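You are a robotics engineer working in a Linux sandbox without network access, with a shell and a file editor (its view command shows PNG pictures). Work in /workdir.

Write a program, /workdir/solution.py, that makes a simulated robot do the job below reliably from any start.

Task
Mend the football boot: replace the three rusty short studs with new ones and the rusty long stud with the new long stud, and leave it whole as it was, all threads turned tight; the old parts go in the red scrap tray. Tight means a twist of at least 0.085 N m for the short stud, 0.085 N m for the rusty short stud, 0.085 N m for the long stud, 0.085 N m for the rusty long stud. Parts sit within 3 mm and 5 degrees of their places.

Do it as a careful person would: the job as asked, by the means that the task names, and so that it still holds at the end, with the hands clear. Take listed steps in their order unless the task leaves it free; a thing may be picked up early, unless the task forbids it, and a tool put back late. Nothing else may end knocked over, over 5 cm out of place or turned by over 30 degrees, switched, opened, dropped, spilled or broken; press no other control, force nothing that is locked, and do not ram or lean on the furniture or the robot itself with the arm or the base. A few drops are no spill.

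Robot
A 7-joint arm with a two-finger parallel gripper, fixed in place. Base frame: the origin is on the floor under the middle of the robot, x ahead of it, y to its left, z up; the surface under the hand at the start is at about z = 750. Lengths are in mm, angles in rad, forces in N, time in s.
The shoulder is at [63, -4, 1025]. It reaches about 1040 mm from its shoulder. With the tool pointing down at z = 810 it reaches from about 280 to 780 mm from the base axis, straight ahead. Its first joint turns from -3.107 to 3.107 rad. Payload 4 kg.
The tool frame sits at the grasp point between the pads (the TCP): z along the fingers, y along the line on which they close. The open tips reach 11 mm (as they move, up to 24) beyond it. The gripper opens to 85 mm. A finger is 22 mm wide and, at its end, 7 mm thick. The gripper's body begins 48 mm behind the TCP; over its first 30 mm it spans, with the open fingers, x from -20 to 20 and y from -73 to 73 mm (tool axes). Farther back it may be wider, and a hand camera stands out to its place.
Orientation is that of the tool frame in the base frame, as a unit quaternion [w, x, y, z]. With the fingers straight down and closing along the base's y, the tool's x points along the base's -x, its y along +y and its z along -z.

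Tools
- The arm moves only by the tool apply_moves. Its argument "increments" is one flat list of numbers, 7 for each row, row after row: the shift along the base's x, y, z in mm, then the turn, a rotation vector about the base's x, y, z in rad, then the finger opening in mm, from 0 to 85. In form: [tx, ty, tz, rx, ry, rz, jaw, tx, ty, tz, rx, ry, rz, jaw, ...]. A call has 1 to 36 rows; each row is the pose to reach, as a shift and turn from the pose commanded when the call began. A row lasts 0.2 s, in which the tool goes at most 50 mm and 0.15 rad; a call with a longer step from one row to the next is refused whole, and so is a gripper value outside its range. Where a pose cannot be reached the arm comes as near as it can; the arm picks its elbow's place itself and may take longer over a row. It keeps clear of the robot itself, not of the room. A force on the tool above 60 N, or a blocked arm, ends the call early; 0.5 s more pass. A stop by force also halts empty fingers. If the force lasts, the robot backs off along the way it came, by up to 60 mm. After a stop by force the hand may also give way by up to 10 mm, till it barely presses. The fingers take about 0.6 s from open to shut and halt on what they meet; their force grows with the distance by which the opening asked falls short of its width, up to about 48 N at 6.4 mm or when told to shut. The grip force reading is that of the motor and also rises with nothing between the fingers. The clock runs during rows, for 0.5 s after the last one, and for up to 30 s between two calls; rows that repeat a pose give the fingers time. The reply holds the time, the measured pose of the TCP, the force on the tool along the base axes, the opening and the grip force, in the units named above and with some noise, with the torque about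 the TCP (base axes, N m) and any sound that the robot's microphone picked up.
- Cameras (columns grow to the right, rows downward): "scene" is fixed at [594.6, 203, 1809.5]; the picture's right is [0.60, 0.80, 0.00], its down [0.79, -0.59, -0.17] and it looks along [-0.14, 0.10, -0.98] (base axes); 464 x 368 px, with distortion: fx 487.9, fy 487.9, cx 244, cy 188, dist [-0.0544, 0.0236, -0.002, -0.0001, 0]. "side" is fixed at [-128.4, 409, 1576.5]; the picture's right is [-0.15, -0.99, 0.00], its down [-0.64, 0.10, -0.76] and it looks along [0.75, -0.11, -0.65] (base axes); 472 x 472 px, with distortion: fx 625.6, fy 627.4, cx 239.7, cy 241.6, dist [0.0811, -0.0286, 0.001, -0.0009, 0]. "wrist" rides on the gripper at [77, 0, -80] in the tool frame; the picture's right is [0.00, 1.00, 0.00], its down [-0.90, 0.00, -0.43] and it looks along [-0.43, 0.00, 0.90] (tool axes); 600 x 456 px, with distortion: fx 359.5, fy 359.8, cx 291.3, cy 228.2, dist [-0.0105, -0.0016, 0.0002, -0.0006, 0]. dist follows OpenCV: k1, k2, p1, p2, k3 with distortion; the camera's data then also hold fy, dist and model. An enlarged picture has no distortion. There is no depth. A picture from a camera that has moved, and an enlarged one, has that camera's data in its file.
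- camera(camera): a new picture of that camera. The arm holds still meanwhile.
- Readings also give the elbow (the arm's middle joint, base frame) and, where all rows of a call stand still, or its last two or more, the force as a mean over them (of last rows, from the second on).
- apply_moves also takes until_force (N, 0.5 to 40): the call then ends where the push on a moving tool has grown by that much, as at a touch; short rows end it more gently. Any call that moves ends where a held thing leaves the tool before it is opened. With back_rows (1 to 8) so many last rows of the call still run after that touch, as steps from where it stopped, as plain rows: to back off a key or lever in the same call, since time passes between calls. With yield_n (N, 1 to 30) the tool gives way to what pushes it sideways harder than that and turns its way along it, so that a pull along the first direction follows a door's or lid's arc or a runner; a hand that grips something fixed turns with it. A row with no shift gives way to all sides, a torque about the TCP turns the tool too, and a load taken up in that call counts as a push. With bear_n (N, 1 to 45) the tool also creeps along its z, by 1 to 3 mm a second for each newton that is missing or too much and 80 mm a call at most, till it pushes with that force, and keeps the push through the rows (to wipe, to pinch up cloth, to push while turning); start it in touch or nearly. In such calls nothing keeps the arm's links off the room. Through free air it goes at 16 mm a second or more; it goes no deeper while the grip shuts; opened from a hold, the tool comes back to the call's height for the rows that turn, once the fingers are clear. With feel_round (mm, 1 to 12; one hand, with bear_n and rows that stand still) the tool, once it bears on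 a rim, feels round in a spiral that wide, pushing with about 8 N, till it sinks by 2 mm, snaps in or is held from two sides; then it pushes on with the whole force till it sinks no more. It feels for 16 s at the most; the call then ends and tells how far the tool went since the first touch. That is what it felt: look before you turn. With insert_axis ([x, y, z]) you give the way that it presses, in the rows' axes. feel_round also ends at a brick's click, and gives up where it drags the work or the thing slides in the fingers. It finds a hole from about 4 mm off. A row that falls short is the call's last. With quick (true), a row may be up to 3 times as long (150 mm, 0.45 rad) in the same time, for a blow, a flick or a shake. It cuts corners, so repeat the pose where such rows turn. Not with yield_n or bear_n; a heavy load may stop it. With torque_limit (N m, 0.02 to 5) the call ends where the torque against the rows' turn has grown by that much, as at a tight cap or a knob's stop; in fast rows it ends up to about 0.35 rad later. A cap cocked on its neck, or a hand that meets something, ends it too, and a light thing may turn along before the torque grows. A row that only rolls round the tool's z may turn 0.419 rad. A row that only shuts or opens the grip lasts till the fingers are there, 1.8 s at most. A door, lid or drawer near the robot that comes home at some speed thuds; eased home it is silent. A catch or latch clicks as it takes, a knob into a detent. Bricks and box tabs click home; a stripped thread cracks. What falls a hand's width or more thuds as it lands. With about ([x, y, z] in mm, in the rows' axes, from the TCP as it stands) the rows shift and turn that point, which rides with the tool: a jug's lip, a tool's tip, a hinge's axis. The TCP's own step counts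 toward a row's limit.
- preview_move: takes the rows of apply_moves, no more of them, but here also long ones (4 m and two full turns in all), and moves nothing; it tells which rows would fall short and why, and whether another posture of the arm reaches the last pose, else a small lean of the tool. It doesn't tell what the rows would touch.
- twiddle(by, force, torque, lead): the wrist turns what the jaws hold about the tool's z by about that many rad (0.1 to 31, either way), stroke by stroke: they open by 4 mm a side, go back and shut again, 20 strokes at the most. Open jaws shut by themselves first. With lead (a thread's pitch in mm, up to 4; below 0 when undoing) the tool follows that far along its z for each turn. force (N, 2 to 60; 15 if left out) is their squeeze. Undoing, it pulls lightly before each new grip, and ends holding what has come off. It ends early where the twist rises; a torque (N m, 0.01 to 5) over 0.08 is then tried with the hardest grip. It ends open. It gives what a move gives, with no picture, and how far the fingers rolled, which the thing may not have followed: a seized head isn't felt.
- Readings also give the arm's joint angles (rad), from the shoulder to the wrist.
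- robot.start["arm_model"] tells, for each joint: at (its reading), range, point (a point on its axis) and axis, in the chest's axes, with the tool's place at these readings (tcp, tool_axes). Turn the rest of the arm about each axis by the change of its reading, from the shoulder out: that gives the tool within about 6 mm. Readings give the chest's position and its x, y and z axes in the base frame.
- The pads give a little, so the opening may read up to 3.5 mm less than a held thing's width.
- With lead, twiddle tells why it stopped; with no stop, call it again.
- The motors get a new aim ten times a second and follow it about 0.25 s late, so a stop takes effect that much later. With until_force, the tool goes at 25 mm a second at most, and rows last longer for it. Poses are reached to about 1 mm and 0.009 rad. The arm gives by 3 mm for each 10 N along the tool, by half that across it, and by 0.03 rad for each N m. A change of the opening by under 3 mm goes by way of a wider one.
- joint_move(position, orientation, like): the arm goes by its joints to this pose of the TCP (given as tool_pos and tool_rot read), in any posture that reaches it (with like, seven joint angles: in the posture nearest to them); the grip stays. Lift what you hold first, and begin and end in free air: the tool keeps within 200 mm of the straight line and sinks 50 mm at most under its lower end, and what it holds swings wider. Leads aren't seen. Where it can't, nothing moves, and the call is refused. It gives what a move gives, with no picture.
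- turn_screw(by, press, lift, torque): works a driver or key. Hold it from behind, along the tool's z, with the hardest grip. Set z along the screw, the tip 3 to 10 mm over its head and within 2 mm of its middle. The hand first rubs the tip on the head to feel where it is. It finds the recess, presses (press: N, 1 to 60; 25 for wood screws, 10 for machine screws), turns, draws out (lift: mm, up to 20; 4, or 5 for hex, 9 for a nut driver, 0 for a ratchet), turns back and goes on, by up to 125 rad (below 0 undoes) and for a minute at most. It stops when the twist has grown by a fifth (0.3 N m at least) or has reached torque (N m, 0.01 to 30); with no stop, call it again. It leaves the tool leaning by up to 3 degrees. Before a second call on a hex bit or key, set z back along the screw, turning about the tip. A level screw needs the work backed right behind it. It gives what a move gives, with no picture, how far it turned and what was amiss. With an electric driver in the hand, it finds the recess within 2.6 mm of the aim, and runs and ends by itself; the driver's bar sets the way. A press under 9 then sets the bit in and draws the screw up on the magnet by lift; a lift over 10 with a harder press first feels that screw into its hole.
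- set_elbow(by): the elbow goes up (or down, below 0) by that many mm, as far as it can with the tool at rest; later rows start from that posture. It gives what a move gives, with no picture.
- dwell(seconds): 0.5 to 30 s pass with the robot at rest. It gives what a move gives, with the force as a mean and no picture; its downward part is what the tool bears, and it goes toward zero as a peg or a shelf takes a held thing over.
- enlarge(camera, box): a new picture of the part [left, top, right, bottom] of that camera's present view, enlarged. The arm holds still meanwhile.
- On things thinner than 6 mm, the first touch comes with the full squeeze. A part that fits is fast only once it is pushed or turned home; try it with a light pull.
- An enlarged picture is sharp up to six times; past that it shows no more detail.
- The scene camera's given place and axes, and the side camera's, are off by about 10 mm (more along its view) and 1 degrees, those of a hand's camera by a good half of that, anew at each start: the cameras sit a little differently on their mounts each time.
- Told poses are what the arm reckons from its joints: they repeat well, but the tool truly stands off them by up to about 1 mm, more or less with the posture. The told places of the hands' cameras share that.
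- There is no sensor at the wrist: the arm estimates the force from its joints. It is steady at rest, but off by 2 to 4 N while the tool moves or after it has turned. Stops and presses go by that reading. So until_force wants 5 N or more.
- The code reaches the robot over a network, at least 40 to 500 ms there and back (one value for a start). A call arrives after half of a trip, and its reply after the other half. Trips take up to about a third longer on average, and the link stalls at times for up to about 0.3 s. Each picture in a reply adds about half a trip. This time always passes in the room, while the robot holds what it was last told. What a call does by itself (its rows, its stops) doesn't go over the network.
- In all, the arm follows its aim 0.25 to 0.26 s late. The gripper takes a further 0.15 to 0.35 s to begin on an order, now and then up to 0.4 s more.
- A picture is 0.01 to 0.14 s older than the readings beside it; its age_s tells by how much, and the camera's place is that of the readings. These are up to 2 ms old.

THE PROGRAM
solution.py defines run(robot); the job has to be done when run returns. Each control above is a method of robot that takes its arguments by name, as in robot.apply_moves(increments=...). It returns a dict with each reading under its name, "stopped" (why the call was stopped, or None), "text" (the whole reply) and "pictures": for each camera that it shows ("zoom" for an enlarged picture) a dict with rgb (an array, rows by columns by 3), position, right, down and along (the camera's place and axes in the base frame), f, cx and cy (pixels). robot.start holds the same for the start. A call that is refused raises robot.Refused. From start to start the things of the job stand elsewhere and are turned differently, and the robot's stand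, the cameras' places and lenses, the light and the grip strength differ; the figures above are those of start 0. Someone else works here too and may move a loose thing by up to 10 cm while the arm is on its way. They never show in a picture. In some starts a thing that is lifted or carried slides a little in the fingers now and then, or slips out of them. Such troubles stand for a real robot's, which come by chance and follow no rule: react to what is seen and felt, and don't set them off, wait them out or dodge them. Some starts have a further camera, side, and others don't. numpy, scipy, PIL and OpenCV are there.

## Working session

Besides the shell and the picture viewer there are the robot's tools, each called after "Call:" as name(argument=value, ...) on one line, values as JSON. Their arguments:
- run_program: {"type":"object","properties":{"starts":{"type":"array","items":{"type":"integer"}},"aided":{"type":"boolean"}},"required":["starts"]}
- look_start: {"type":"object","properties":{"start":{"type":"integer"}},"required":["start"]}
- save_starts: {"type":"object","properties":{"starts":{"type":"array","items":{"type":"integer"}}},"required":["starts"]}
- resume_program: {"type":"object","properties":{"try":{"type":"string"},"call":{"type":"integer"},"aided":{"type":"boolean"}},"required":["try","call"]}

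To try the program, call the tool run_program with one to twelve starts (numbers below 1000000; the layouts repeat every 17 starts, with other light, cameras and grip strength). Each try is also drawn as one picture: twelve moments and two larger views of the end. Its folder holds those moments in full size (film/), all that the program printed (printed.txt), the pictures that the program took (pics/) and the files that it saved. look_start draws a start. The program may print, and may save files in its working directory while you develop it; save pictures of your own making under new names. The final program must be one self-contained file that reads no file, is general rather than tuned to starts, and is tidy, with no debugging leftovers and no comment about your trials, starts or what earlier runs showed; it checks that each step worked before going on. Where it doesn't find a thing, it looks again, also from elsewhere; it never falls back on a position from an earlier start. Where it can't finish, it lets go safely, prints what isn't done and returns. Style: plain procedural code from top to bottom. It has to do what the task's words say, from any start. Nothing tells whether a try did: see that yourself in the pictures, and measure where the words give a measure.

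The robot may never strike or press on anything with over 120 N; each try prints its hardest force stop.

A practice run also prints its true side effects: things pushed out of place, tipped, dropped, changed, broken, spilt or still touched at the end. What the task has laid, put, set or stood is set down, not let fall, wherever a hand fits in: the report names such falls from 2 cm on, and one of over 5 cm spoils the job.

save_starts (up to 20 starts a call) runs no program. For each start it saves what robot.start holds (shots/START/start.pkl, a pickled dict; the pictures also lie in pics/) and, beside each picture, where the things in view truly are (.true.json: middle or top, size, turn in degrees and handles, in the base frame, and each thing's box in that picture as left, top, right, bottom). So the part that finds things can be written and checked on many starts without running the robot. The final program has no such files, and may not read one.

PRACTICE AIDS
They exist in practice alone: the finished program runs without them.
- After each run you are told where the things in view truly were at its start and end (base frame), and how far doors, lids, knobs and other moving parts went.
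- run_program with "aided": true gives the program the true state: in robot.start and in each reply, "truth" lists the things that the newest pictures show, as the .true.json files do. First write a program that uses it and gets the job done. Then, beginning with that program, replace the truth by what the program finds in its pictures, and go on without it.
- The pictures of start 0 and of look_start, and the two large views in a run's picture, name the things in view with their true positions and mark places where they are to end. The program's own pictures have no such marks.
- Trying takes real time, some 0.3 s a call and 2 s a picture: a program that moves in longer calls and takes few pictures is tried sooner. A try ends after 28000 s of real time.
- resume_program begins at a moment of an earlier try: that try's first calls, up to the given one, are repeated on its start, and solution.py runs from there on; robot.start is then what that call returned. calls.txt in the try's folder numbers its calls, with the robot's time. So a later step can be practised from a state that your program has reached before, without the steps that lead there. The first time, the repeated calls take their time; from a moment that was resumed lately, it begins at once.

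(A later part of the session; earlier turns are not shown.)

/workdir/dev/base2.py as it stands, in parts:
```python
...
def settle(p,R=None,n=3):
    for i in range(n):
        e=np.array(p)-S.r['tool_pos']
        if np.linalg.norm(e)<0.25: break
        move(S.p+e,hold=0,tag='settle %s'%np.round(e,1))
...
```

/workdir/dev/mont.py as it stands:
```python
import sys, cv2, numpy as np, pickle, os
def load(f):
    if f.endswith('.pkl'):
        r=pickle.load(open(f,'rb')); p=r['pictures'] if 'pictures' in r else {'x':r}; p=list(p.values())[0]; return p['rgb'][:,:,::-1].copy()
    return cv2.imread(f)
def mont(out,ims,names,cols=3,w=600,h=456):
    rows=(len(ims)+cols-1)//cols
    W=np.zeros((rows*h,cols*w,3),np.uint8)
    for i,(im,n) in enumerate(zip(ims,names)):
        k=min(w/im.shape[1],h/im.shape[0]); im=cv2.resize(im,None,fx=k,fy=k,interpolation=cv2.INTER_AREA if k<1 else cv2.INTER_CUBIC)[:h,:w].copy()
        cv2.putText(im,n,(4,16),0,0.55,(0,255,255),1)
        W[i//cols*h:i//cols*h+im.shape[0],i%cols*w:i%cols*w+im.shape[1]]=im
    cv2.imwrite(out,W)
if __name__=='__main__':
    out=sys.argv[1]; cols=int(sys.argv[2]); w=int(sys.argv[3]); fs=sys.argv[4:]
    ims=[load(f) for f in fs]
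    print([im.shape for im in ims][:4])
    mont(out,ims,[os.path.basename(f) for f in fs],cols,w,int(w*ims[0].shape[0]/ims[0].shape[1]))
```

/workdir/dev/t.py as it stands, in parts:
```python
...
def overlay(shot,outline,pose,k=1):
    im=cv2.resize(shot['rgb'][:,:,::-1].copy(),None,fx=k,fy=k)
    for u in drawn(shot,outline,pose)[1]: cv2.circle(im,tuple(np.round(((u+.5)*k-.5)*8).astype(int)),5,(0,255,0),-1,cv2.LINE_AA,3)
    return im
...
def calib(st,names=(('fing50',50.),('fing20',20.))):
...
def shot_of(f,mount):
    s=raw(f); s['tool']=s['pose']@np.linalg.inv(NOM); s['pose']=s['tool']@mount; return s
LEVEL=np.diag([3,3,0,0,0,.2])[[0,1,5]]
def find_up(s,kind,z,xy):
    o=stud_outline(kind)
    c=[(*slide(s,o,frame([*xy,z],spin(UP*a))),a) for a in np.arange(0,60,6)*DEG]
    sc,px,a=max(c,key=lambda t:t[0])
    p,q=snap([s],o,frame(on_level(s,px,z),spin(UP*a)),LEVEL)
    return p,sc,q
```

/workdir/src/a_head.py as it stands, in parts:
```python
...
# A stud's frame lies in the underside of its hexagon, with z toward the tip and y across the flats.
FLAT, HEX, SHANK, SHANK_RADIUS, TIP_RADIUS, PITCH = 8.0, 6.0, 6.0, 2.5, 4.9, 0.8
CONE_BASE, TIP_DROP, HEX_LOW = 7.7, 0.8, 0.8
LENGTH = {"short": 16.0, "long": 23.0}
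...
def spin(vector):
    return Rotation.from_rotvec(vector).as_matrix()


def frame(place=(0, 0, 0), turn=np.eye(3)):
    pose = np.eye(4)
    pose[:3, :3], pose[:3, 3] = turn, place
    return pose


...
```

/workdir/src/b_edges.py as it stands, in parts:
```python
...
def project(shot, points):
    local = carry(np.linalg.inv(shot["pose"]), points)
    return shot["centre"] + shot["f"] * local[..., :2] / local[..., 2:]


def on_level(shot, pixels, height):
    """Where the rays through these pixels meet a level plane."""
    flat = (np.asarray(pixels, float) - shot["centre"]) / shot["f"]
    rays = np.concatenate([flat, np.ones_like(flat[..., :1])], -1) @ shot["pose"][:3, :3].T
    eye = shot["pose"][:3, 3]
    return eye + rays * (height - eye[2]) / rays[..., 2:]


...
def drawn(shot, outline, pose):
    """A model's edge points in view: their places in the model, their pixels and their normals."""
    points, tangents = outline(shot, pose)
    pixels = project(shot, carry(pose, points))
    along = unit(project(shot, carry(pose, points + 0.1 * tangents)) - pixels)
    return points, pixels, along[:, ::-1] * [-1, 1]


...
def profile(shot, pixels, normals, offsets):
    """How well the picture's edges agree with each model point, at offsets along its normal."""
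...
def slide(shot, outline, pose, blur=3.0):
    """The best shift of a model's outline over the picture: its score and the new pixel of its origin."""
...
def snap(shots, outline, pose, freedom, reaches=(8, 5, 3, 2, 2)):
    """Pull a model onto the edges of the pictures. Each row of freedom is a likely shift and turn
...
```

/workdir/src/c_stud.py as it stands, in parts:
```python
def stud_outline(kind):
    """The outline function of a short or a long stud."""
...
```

View /workdir/my/m.png

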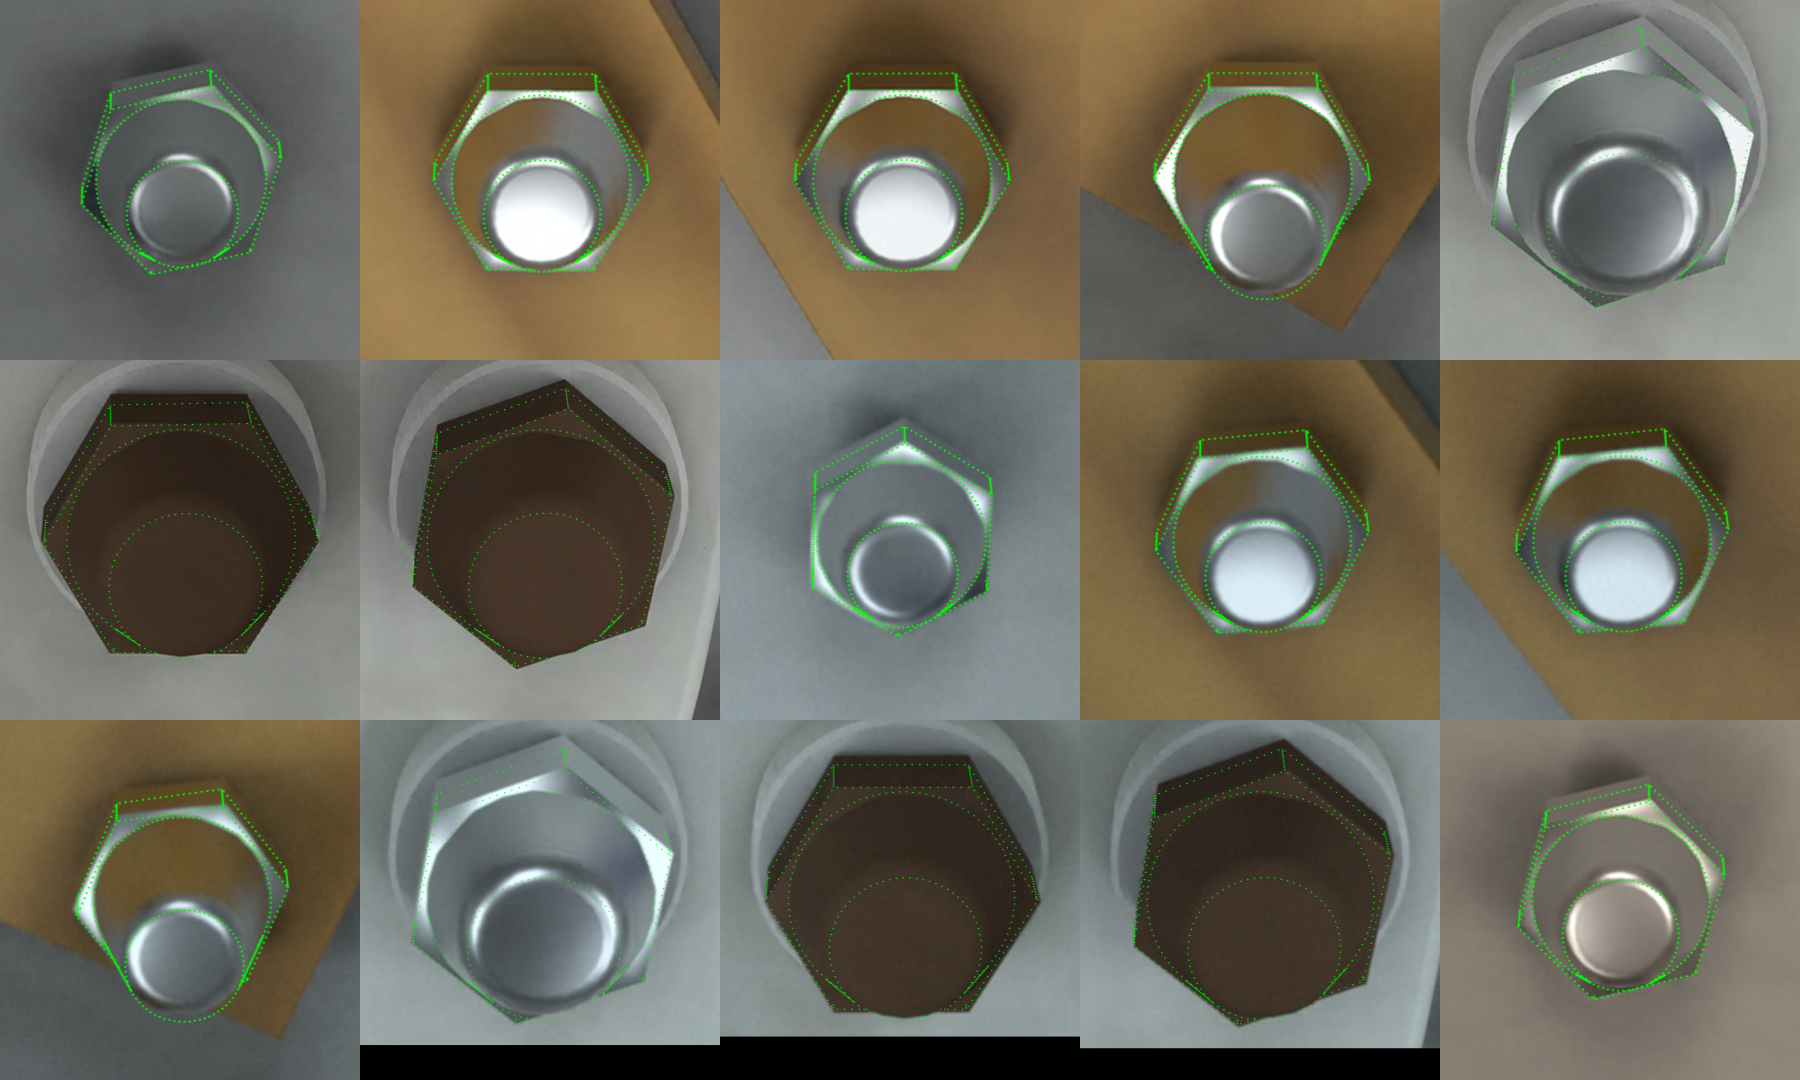

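```bash
cd /workdir && cat > dev/t5.py <<'E'
exec(open('/workdir/dev/t.py').read())
from scipy.optimize import minimize
items=[]
for st in (1,5,15):
    m=calib(st)[0]
    for n in (0,1,4,2,6,8):
        s=shot_of('runs/007_start%d/st%d.pkl'%(st,n),m)
        cand=[t for t in s['truth'] if 'stud' in t['name'] and 'rack' not in t['name']]
        t=min(cand,key=lambda t:np.linalg.norm(project(s,np.array(t['centre']))-[300,226]))
        kind='long' if 'long' in t['name'] else 'short'; z=t['foot_top_z'][0]+6
        if z>760: s['ground']=z
        items.append([[s],kind,find_up(s,kind,z,t['centre'][:2])[0],LEVEL,t])
m=calib(11)[0]
ly=[shot_of('runs/008_start11/ly%d.pkl'%i,m) for i in range(3)]
print([t for t in ly[0]['truth'] if t.get('tilt',0)>20])
o=stud_outline('short')
res=[]
for s in ly:
    c=[(*slide(s,o,frame([596,134,759.5],spin(UP*a)@spin([0,112*DEG,0])@spin(UP*r))),a,r) for a in np.arange(0,360,10)*DEG for r in (0,30*DEG)]
    c.sort(key=lambda t:-t[0]); print([(round(t[0],2),round(t[2]/DEG),round(t[3]/DEG)) for t in c[:5]]); res.append(c[0])
sc,px,a,r=res[1]
FULL=np.diag([3,3,3,.2,.2,.2])
p,q=snap(ly,o,frame(on_level(ly[1],px,759.5),spin(UP*a)@spin([0,112*DEG,0])@spin(UP*r)),FULL,(12,8,5,3,2,2))
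print(np.round(p,3),q,np.arccos(p[2,2])/DEG)
items+=[[ly,'short',p,FULL,None]]*3
def f(x,show=False):
    global HEX,HEX_LOW,CONE_BASE,TIP_RADIUS,TIP_DROP,FLAT
    HEX,HEX_LOW,CONE_BASE,TIP_RADIUS,TIP_DROP,FLAT=x
    O={k:stud_outline(k) for k in LENGTH}; tot=0; ims=[]
    for shots,kind,p,fr,t in items:
        p,q=snap(shots,O[kind],p,fr,(5,3,2)); tot+=q+np.mean([profile(s,*drawn(s,O[kind],p)[1:],np.zeros(1)).mean() for s in shots])
        if show:
            if t: e=p[:3,3]-t['centre']; e[2]=0; print(np.round((shots[0]['tool'][:3,:3].T@e)[:2],1),round(q,2),end='; ')
            else: print(np.round(p[:3,3],1),np.arccos(p[2,2])/DEG,q)
            for s in shots:
                c=project(s,p[:3,3]+p[:3,2]*6).astype(int); k=110 if p[2,3]<800 else 170
                im=cv2.copyMakeBorder(overlay(s,O[kind],p,2),400,400,400,400,0); ims.append(im[2*(c[1]-k)+400:2*(c[1]+k)+400,2*(c[0]-k)+400:2*(c[0]+k)+400])
    if show: mont('my/m.png',ims[:5]+ims[-3:],['']*15,4,450,450)
    return -tot
x0=np.array([7,0.5,7.7,4.9,0.8,8.])
r=minimize(f,x0,method='Nelder-Mead',options=dict(maxfev=220,initial_simplex=np.r_[[x0],x0+np.diag([.4,.4,.2,.4,.5,.1])]))
print(r.x,r.fun); f(r.x,True)
E
time python3 dev/t5.py
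```

```text
[{'name': 'short stud', 'centre': [596.0, 134.0, 759.0], 'size': [16.0, 18.0, 22.0], 'yaw': -110.0, 'tilt': 112, 'foot_top_z': [743.0, 774.0]}]
[(0.41, 350, 30), (0.35, 250, 30), (0.34, 0, 30), (0.29, 300, 0), (0.28, 330, 0)]
[(0.49, 350, 30), (0.36, 350, 0), (0.34, 0, 30), (0.33, 60, 30), (0.33, 340, 0)]
[(0.39, 350, 30), (0.33, 340, 0), (0.29, 0, 30), (0.28, 330, 0), (0.28, 10, 30)]
[[-2.79000e-01  3.55000e-01  8.92000e-01  5.93612e+02]
 [ 5.67000e-01  8.11000e-01 -1.45000e-01  1.34501e+02]
 [-7.75000e-01  4.65000e-01 -4.27000e-01  7.59408e+02]
 [ 0.00000e+00  0.00000e+00  0.00000e+00  1.00000e+00]] 0.39225920291630745 115.30574887695255
[ 6.68149943 -0.93938565  7.62665579  5.4440443   2.55890771  8.09064217] -25.001992943760882
[0.4 1.1] 0.62; [ 0.2 -1. ] 0.77; [0.8 1.4] 0.74; [ 0.4 -0.7] 0.75; [-1.   0.8] 0.67; [-0.  -0.4] 0.67; [-0.4 -0.2] 0.7; [-0.7 -0.9] 0.67; [-0.4 -0.7] 0.65; [-0.9 -0.4] 0.71; [-0.1  0.3] 0.62; [-1.1 -0.2] 0.63; [-1.6 -0. ] 0.68; [-0.6  1. ] 0.74; [-1.8  0.3] 0.72; [-0.2  0.5] 0.75; [-0.9 -0.2] 0.64; [-0.3  0.4] 0.69; [593.3 134.4 759.1] 111.12970198957976 0.5328408265633983
[593.3 134.4 759.1] 111.12970198957976 0.5328408265633983
[593.3 134.4 759.1] 111.12970198957976 0.5328408265633983
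real	1m0.919s
user	1m0.571s
sys	0m0.420s
```

View /workdir/my/m.png

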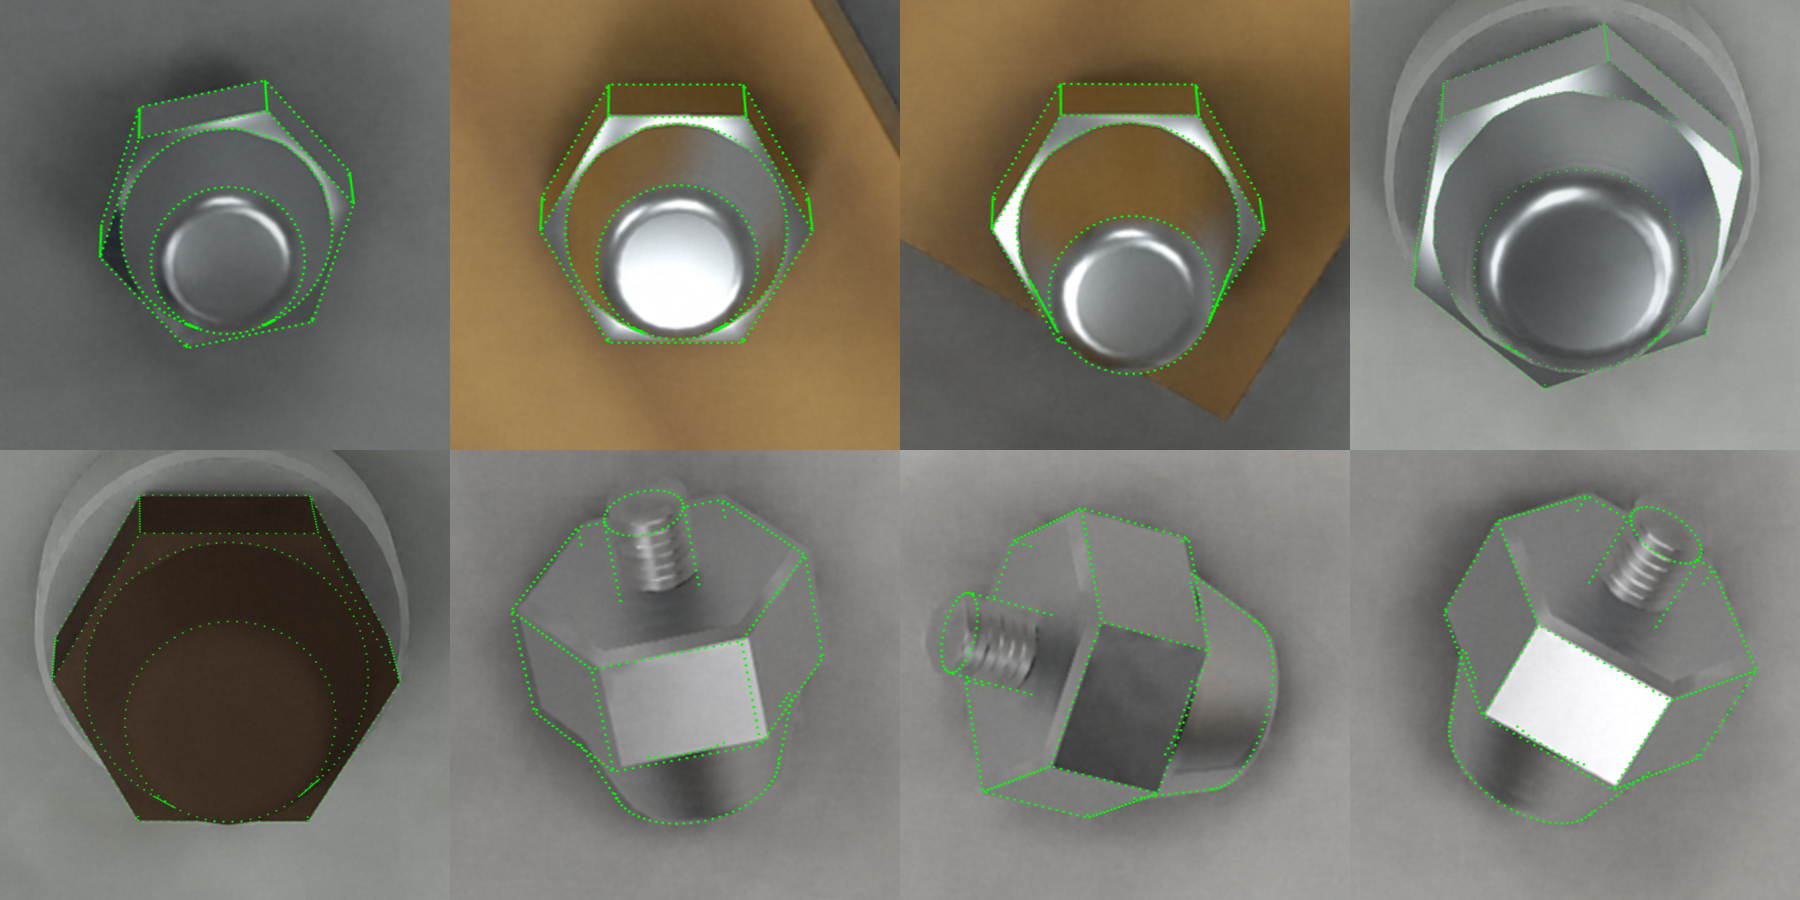

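```bash
cd /workdir
python3 - <<'E'
s=open('/workdir/src/a_head.py').read()
s=s.replace('= 8.0, 6.0, 6.0, 2.5, 4.9, 0.8','= 8.05, 8.0, 6.0, 2.5, 5.4, 0.8').replace('= 7.7, 0.8, 0.8','= 7.65, 1.25, 0.4')
open('/workdir/src/a_head.py','w').write(s)
import pickle,numpy as np
for i in range(17):
    s=pickle.load(open('/workdir/shots/%d/start.pkl'%i,'rb'))
    print(i,s['tool_pos'],[(k,p['rgb'].shape[:2],p.get('model'),round(p['f']),p.get('dist',[0])[0]) for k,p in s['pictures'].items()])
E
grep -h -m3 -E "twiddle" runs/009_start15/log.txt runs/005_start2/printed.txt runs/006_start2/printed.txt | cut -c1-700; grep -h -E "^(do|back|pull|shut)" runs/009_start15/log.txt | head -12 | cut -c1-260
```

```text
0 [332.2, 176.4, 1190.8] [('scene', (368, 464), 'radial', 488, np.float64(-0.0544)), ('wrist', (456, 600), 'radial', 360, np.float64(-0.0105)), ('side', (472, 472), 'radial', 626, np.float64(0.0811))]
1 [386.8, -247.9, 1115.6] [('scene', (368, 464), 'radial', 471, np.float64(-0.0544)), ('wrist', (456, 600), 'radial', 360, np.float64(-0.0105)), ('side', (472, 472), 'radial', 590, np.float64(0.0811))]
2 [298.3, -229.1, 1191.1] [('scene', (368, 464), 'radial', 488, np.float64(-0.0544)), ('wrist', (456, 600), 'radial', 360, np.float64(-0.0105)), ('side', (472, 472), 'radial', 631, np.float64(0.0811))]
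3 [368.4, 78.3, 1205.6] [('scene', (368, 464), 'radial', 488, np.float64(-0.0544)), ('wrist', (456, 600), 'radial', 360, np.float64(-0.0105)), ('side', (472, 472), 'radial', 607, np.float64(0.0811))]
4 [375.2, 32.6, 1166.3] [('scene', (368, 464), 'radial', 420, np.float64(-0.0544)), ('wrist', (456, 600), 'radial', 360, np.float64(-0.0105)), ('side', (472, 472), 'radial', 631, np.float64(0.0811))]
5 [345.9, 147.8, 1127.6] [('scene', (368, 464), 'radial', 412, np.float64(-0.0544)), ('wrist', (456, 600), 'radial', 360, np.float64(-0.0105)), ('side', (472, 472), 'radial', 575, np.float64(0.0811))]
6 [354.4, -292.6, 1090.8] [('scene', (368, 464), 'radial', 462, np.float64(-0.0544)), ('wrist', (456, 600), 'radial', 360, np.float64(-0.0105)), ('side', (472, 472), 'radial', 521, np.float64(0.0811))]
7 [337.3, -166.8, 1178.5] [('scene', (368, 464), 'radial', 456, np.float64(-0.0544)), ('wrist', (456, 600), 'radial', 360, np.float64(-0.0105)), ('side', (472, 472), 'radial', 503, np.float64(0.0811))]
8 [372.7, 48.9, 1144.7] [('scene', (368, 464), 'radial', 488, np.float64(-0.0544)), ('wrist', (456, 600), 'radial', 360, np.float64(-0.0105)), ('side', (472, 472), 'radial', 547, np.float64(0.0811))]
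9 [363.2, -235.5, 1171.0] [('scene', (368, 464), 'radial', 478, np.float64(-0.0544)), ('wrist', (456, 600), 'radial', 360, np.float64(-0.0105)), ('side', (472, 472), 'radial', 537, np.float64(0.0811))]
10 [376.1, -20.7, 1187.0] [('scene', (368, 464), 'radial', 467, np.float64(-0.0544)), ('wrist', (456, 600), 'radial', 360, np.float64(-0.0105)), ('side', (472, 472), 'radial', 515, np.float64(0.0811))]
11 [365.0, 92.2, 1197.3] [('scene', (368, 464), 'radial', 435, np.float64(-0.0544)), ('wrist', (456, 600), 'radial', 360, np.float64(-0.0105)), ('side', (472, 472), 'radial', 595, np.float64(0.0811))]
12 [418.2, -190.5, 1091.1] [('scene', (368, 464), 'radial', 430, np.float64(-0.0544)), ('wrist', (456, 600), 'radial', 360, np.float64(-0.0105)), ('side', (472, 472), 'radial', 631, np.float64(0.0811))]
13 [180.1, -330.4, 1189.1] [('scene', (368, 464), 'radial', 439, np.float64(-0.0544)), ('wrist', (456, 600), 'radial', 360, np.float64(-0.0105)), ('side', (472, 472), 'radial', 631, np.float64(0.0811))]
14 [419.8, -187.3, 1135.1] [('scene', (368, 464), 'radial', 445, np.float64(-0.0544)), ('wrist', (456, 600), 'radial', 360, np.float64(-0.0105)), ('side', (472, 472), 'radial', 523, np.float64(0.0811))]
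15 [334.6, -172.7, 1209.9] [('scene', (368, 464), 'radial', 467, np.float64(-0.0544)), ('wrist', (456, 600), 'radial', 360, np.float64(-0.0105)), ('side', (472, 472), 'radial', 540, np.float64(0.0811))]
16 [365.0, -279.8, 1144.8] [('scene', (368, 464), 'radial', 390, np.float64(-0.0544)), ('wrist', (456, 600), 'radial', 360, np.float64(-0.0105)), ('side', (472, 472), 'radial', 631, np.float64(0.0811))]
twiddle {'by': 14.0, 'force': 30, 'lead': 0.8, 'torque': 0.13} | t: 323.4 ; tool_pos: [554.3, -137.6, 942.1] ; tool_rot: [-0.001, 0.034, 0.999, -0.002] ; wrist_force: [0.5, -2.3, 0.3] ; mean force: [0.43, -2.61, 0.29] ; torque: [0.38, 0.13, -0.01] ; width: 24.8 ; grasp_force: 0.0 ; joint angles: [-0.841, 0.859, -1.162, 1.396, 0.785, 1.391, 2.749] ; fingers rolled: 0.035 ; strokes: 2 ; stopped: the twist at the wrist rose to the torque asked for
twiddle {'by': 2.0, 'force': 30, 'lead': 0.8, 'torque': 0.13} | t: 335.6 ; tool_pos: [554.3, -137.5, 942.3] ; tool_rot: [-0.002, 0.038, 0.999, -0.002] ; wrist_force: [0.0, -1.7, 0.3] ; mean force: [0.04, -1.93, 0.29] ; torque: [0.32, 0.11, -0.14] ; width: 24.8 ; grasp_force: 0.1 ; joint angles: [-0.838, 0.853, -1.154, 1.393, 0.778, 1.389, 2.744] ; fingers rolled: 0.035 ; strokes: 2 ; stopped: the twist at the wrist rose to the torque asked for
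twiddle {'by': 2.0, 'force': 30, 'lead': 0.8, 'torque': 0.18} | t: 347.8 ; tool_pos: [554.5, -137.6, 942.4] ; tool_rot: [-0.002, 0.049, 0.999, -0.002] ; wrist_force: [1.2, -1.8, -0.2] ; mean force: [1.33, -1.9, -0.12] ; torque: [0.19, 0.22, -0.01] ; width: 24.8 ; grasp_force: 0.1 ; joint angles: [-0.834, 0.848, -1.143, 1.395, 0.77, 1.384, 2.73] ; fingers rolled: 0.035 ; strokes: 2 ; stopped: the twist at the wrist rose to the torque asked for
twiddle {'by': -15.0, 'force': 30, 'lead': -0.8} | t: 274.3 ; tool_pos: [555.4, -87.5, 949.9] ; tool_rot: [-0.001, -0.159, 0.987, -0.001] ; wrist_force: [2.3, 4.6, 0.5] ; torque: [-0.72, 0.34, -0.21] ; width: 16.0 ; grasp_force: 51.4 ; joint angles: [-0.81, 1.021, -1.494, 1.421, 1.019, 1.587, 2.869] ; fingers rolled: -3.316 ; strokes: 2 ; stopped: it has come off its thread and is still held
do | t: 186.7 ; tool_pos: [555.3, -137.7, 944.7] ; tool_rot: [-0.002, 0.866, -0.501, 0.002] ; wrist_force: [-2.3, -1.3, -1.1] ; torque: [0.39, -0.21, 0.23] ; width: 16.0 ; grasp_force: 49.1 ; joint angles: [-0.389, 0.576, -0.19, 1.415, 0.112, 1.157, -0.864]
pull | t: 191.3 ; tool_pos: [555.4, -137.7, 944.7] ; tool_rot: [-0.002, 0.866, -0.499, 0.002] ; wrist_force: [-2.0, -1.4, -12.1] ; mean force: [-1.62, -1.49, -11.23] ; torque: [0.47, -0.24, 0.32] ; width: 16.0 ; grasp_force: 48.7 ; joint angles: [-0.391, 0.574
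back | t: 199.9 ; tool_pos: [554.9, -137.2, 946.6] ; tool_rot: [-0.001, 0.001, 1.0, 0.001] ; wrist_force: [-0.3, -1.4, 0.8] ; torque: [0.13, 0.0, 0.07] ; width: 23.7 ; grasp_force: 0.1 ; joint angles: [-0.845, 0.864, -1.183, 1.386, 0.792, 1.408, 2.81]
shut | t: 201.9 ; tool_pos: [555.2, -137.8, 946.6] ; tool_rot: [-0.001, 0.002, 1.0, 0.0] ; wrist_force: [-0.3, -1.8, 0.8] ; mean force: [-0.34, -2.22, 0.91] ; torque: [0.1, -0.01, 0.07] ; width: 16.0 ; grasp_force: 28.1 ; joint angles: [-0.843, 0.862, -1.182, 
do | t: 206.5 ; tool_pos: [555.5, -138.1, 946.1] ; tool_rot: [-0.001, 0.865, -0.502, 0.002] ; wrist_force: [-1.4, -3.7, -0.6] ; torque: [0.31, -0.19, 0.32] ; width: 16.0 ; grasp_force: 29.3 ; joint angles: [-0.375, 0.572, -0.168, 1.412, 0.098, 1.161, -0.857]
back | t: 212.3 ; tool_pos: [555.2, -137.8, 945.5] ; tool_rot: [0.0, -0.001, 1.0, -0.001] ; wrist_force: [-0.2, -0.1, 0.8] ; torque: [0.03, 0.05, -0.13] ; width: 24.1 ; grasp_force: 0.0 ; joint angles: [-0.846, 0.866, -1.187, 1.388, 0.799, 1.408, 2.812]
shut | t: 213.6 ; tool_pos: [555.3, -137.7, 945.4] ; tool_rot: [-0.001, 0.0, 1.0, 0.001] ; wrist_force: [-0.3, -1.1, 0.7] ; mean force: [-0.3, -0.55, 0.89] ; torque: [0.2, 0.02, 0.07] ; width: 16.0 ; grasp_force: 32.2 ; joint angles: [-0.846, 0.867, -1.185, 1.
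do | t: 218.2 ; tool_pos: [555.5, -137.9, 945.0] ; tool_rot: [0.001, 0.864, -0.503, 0.002] ; wrist_force: [-0.9, -4.8, -1.2] ; torque: [0.56, -0.12, 0.29] ; width: 16.0 ; grasp_force: 32.3 ; joint angles: [-0.374, 0.574, -0.166, 1.412, 0.099, 1.161, -0.862]
back | t: 224.2 ; tool_pos: [554.4, -137.5, 944.9] ; tool_rot: [0.0, 0.0, 1.0, 0.0] ; wrist_force: [-0.5, -1.3, 0.2] ; torque: [0.25, 0.11, -0.02] ; width: 24.1 ; grasp_force: 0.1 ; joint angles: [-0.852, 0.873, -1.201, 1.393, 0.81, 1.412, 2.8]
shut | t: 226.1 ; tool_pos: [554.9, -137.7, 945.3] ; tool_rot: [0.0, 0.002, 1.0, -0.001] ; wrist_force: [-0.3, -0.9, 0.1] ; mean force: [-0.29, -0.89, 0.22] ; torque: [0.16, -0.04, 0.0] ; width: 16.0 ; grasp_force: 29.1 ; joint angles: [-0.85, 0.873, -1.199, 1
do | t: 230.6 ; tool_pos: [555.5, -138.4, 945.0] ; tool_rot: [-0.001, 0.865, -0.502, 0.003] ; wrist_force: [-1.8, -4.0, -1.1] ; torque: [0.41, -0.34, 0.1] ; width: 16.0 ; grasp_force: 29.0 ; joint angles: [-0.375, 0.572, -0.164, 1.417, 0.094, 1.154, -0.852]
back | t: 236.6 ; tool_pos: [555.6, -137.6, 945.0] ; tool_rot: [0.002, 0.001, 1.0, -0.001] ; wrist_force: [0.4, -0.5, 0.2] ; torque: [0.11, 0.16, 0.06] ; width: 24.1 ; grasp_force: 0.2 ; joint angles: [-0.85, 0.871, -1.197, 1.391, 0.808, 1.408, 2.801]
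```

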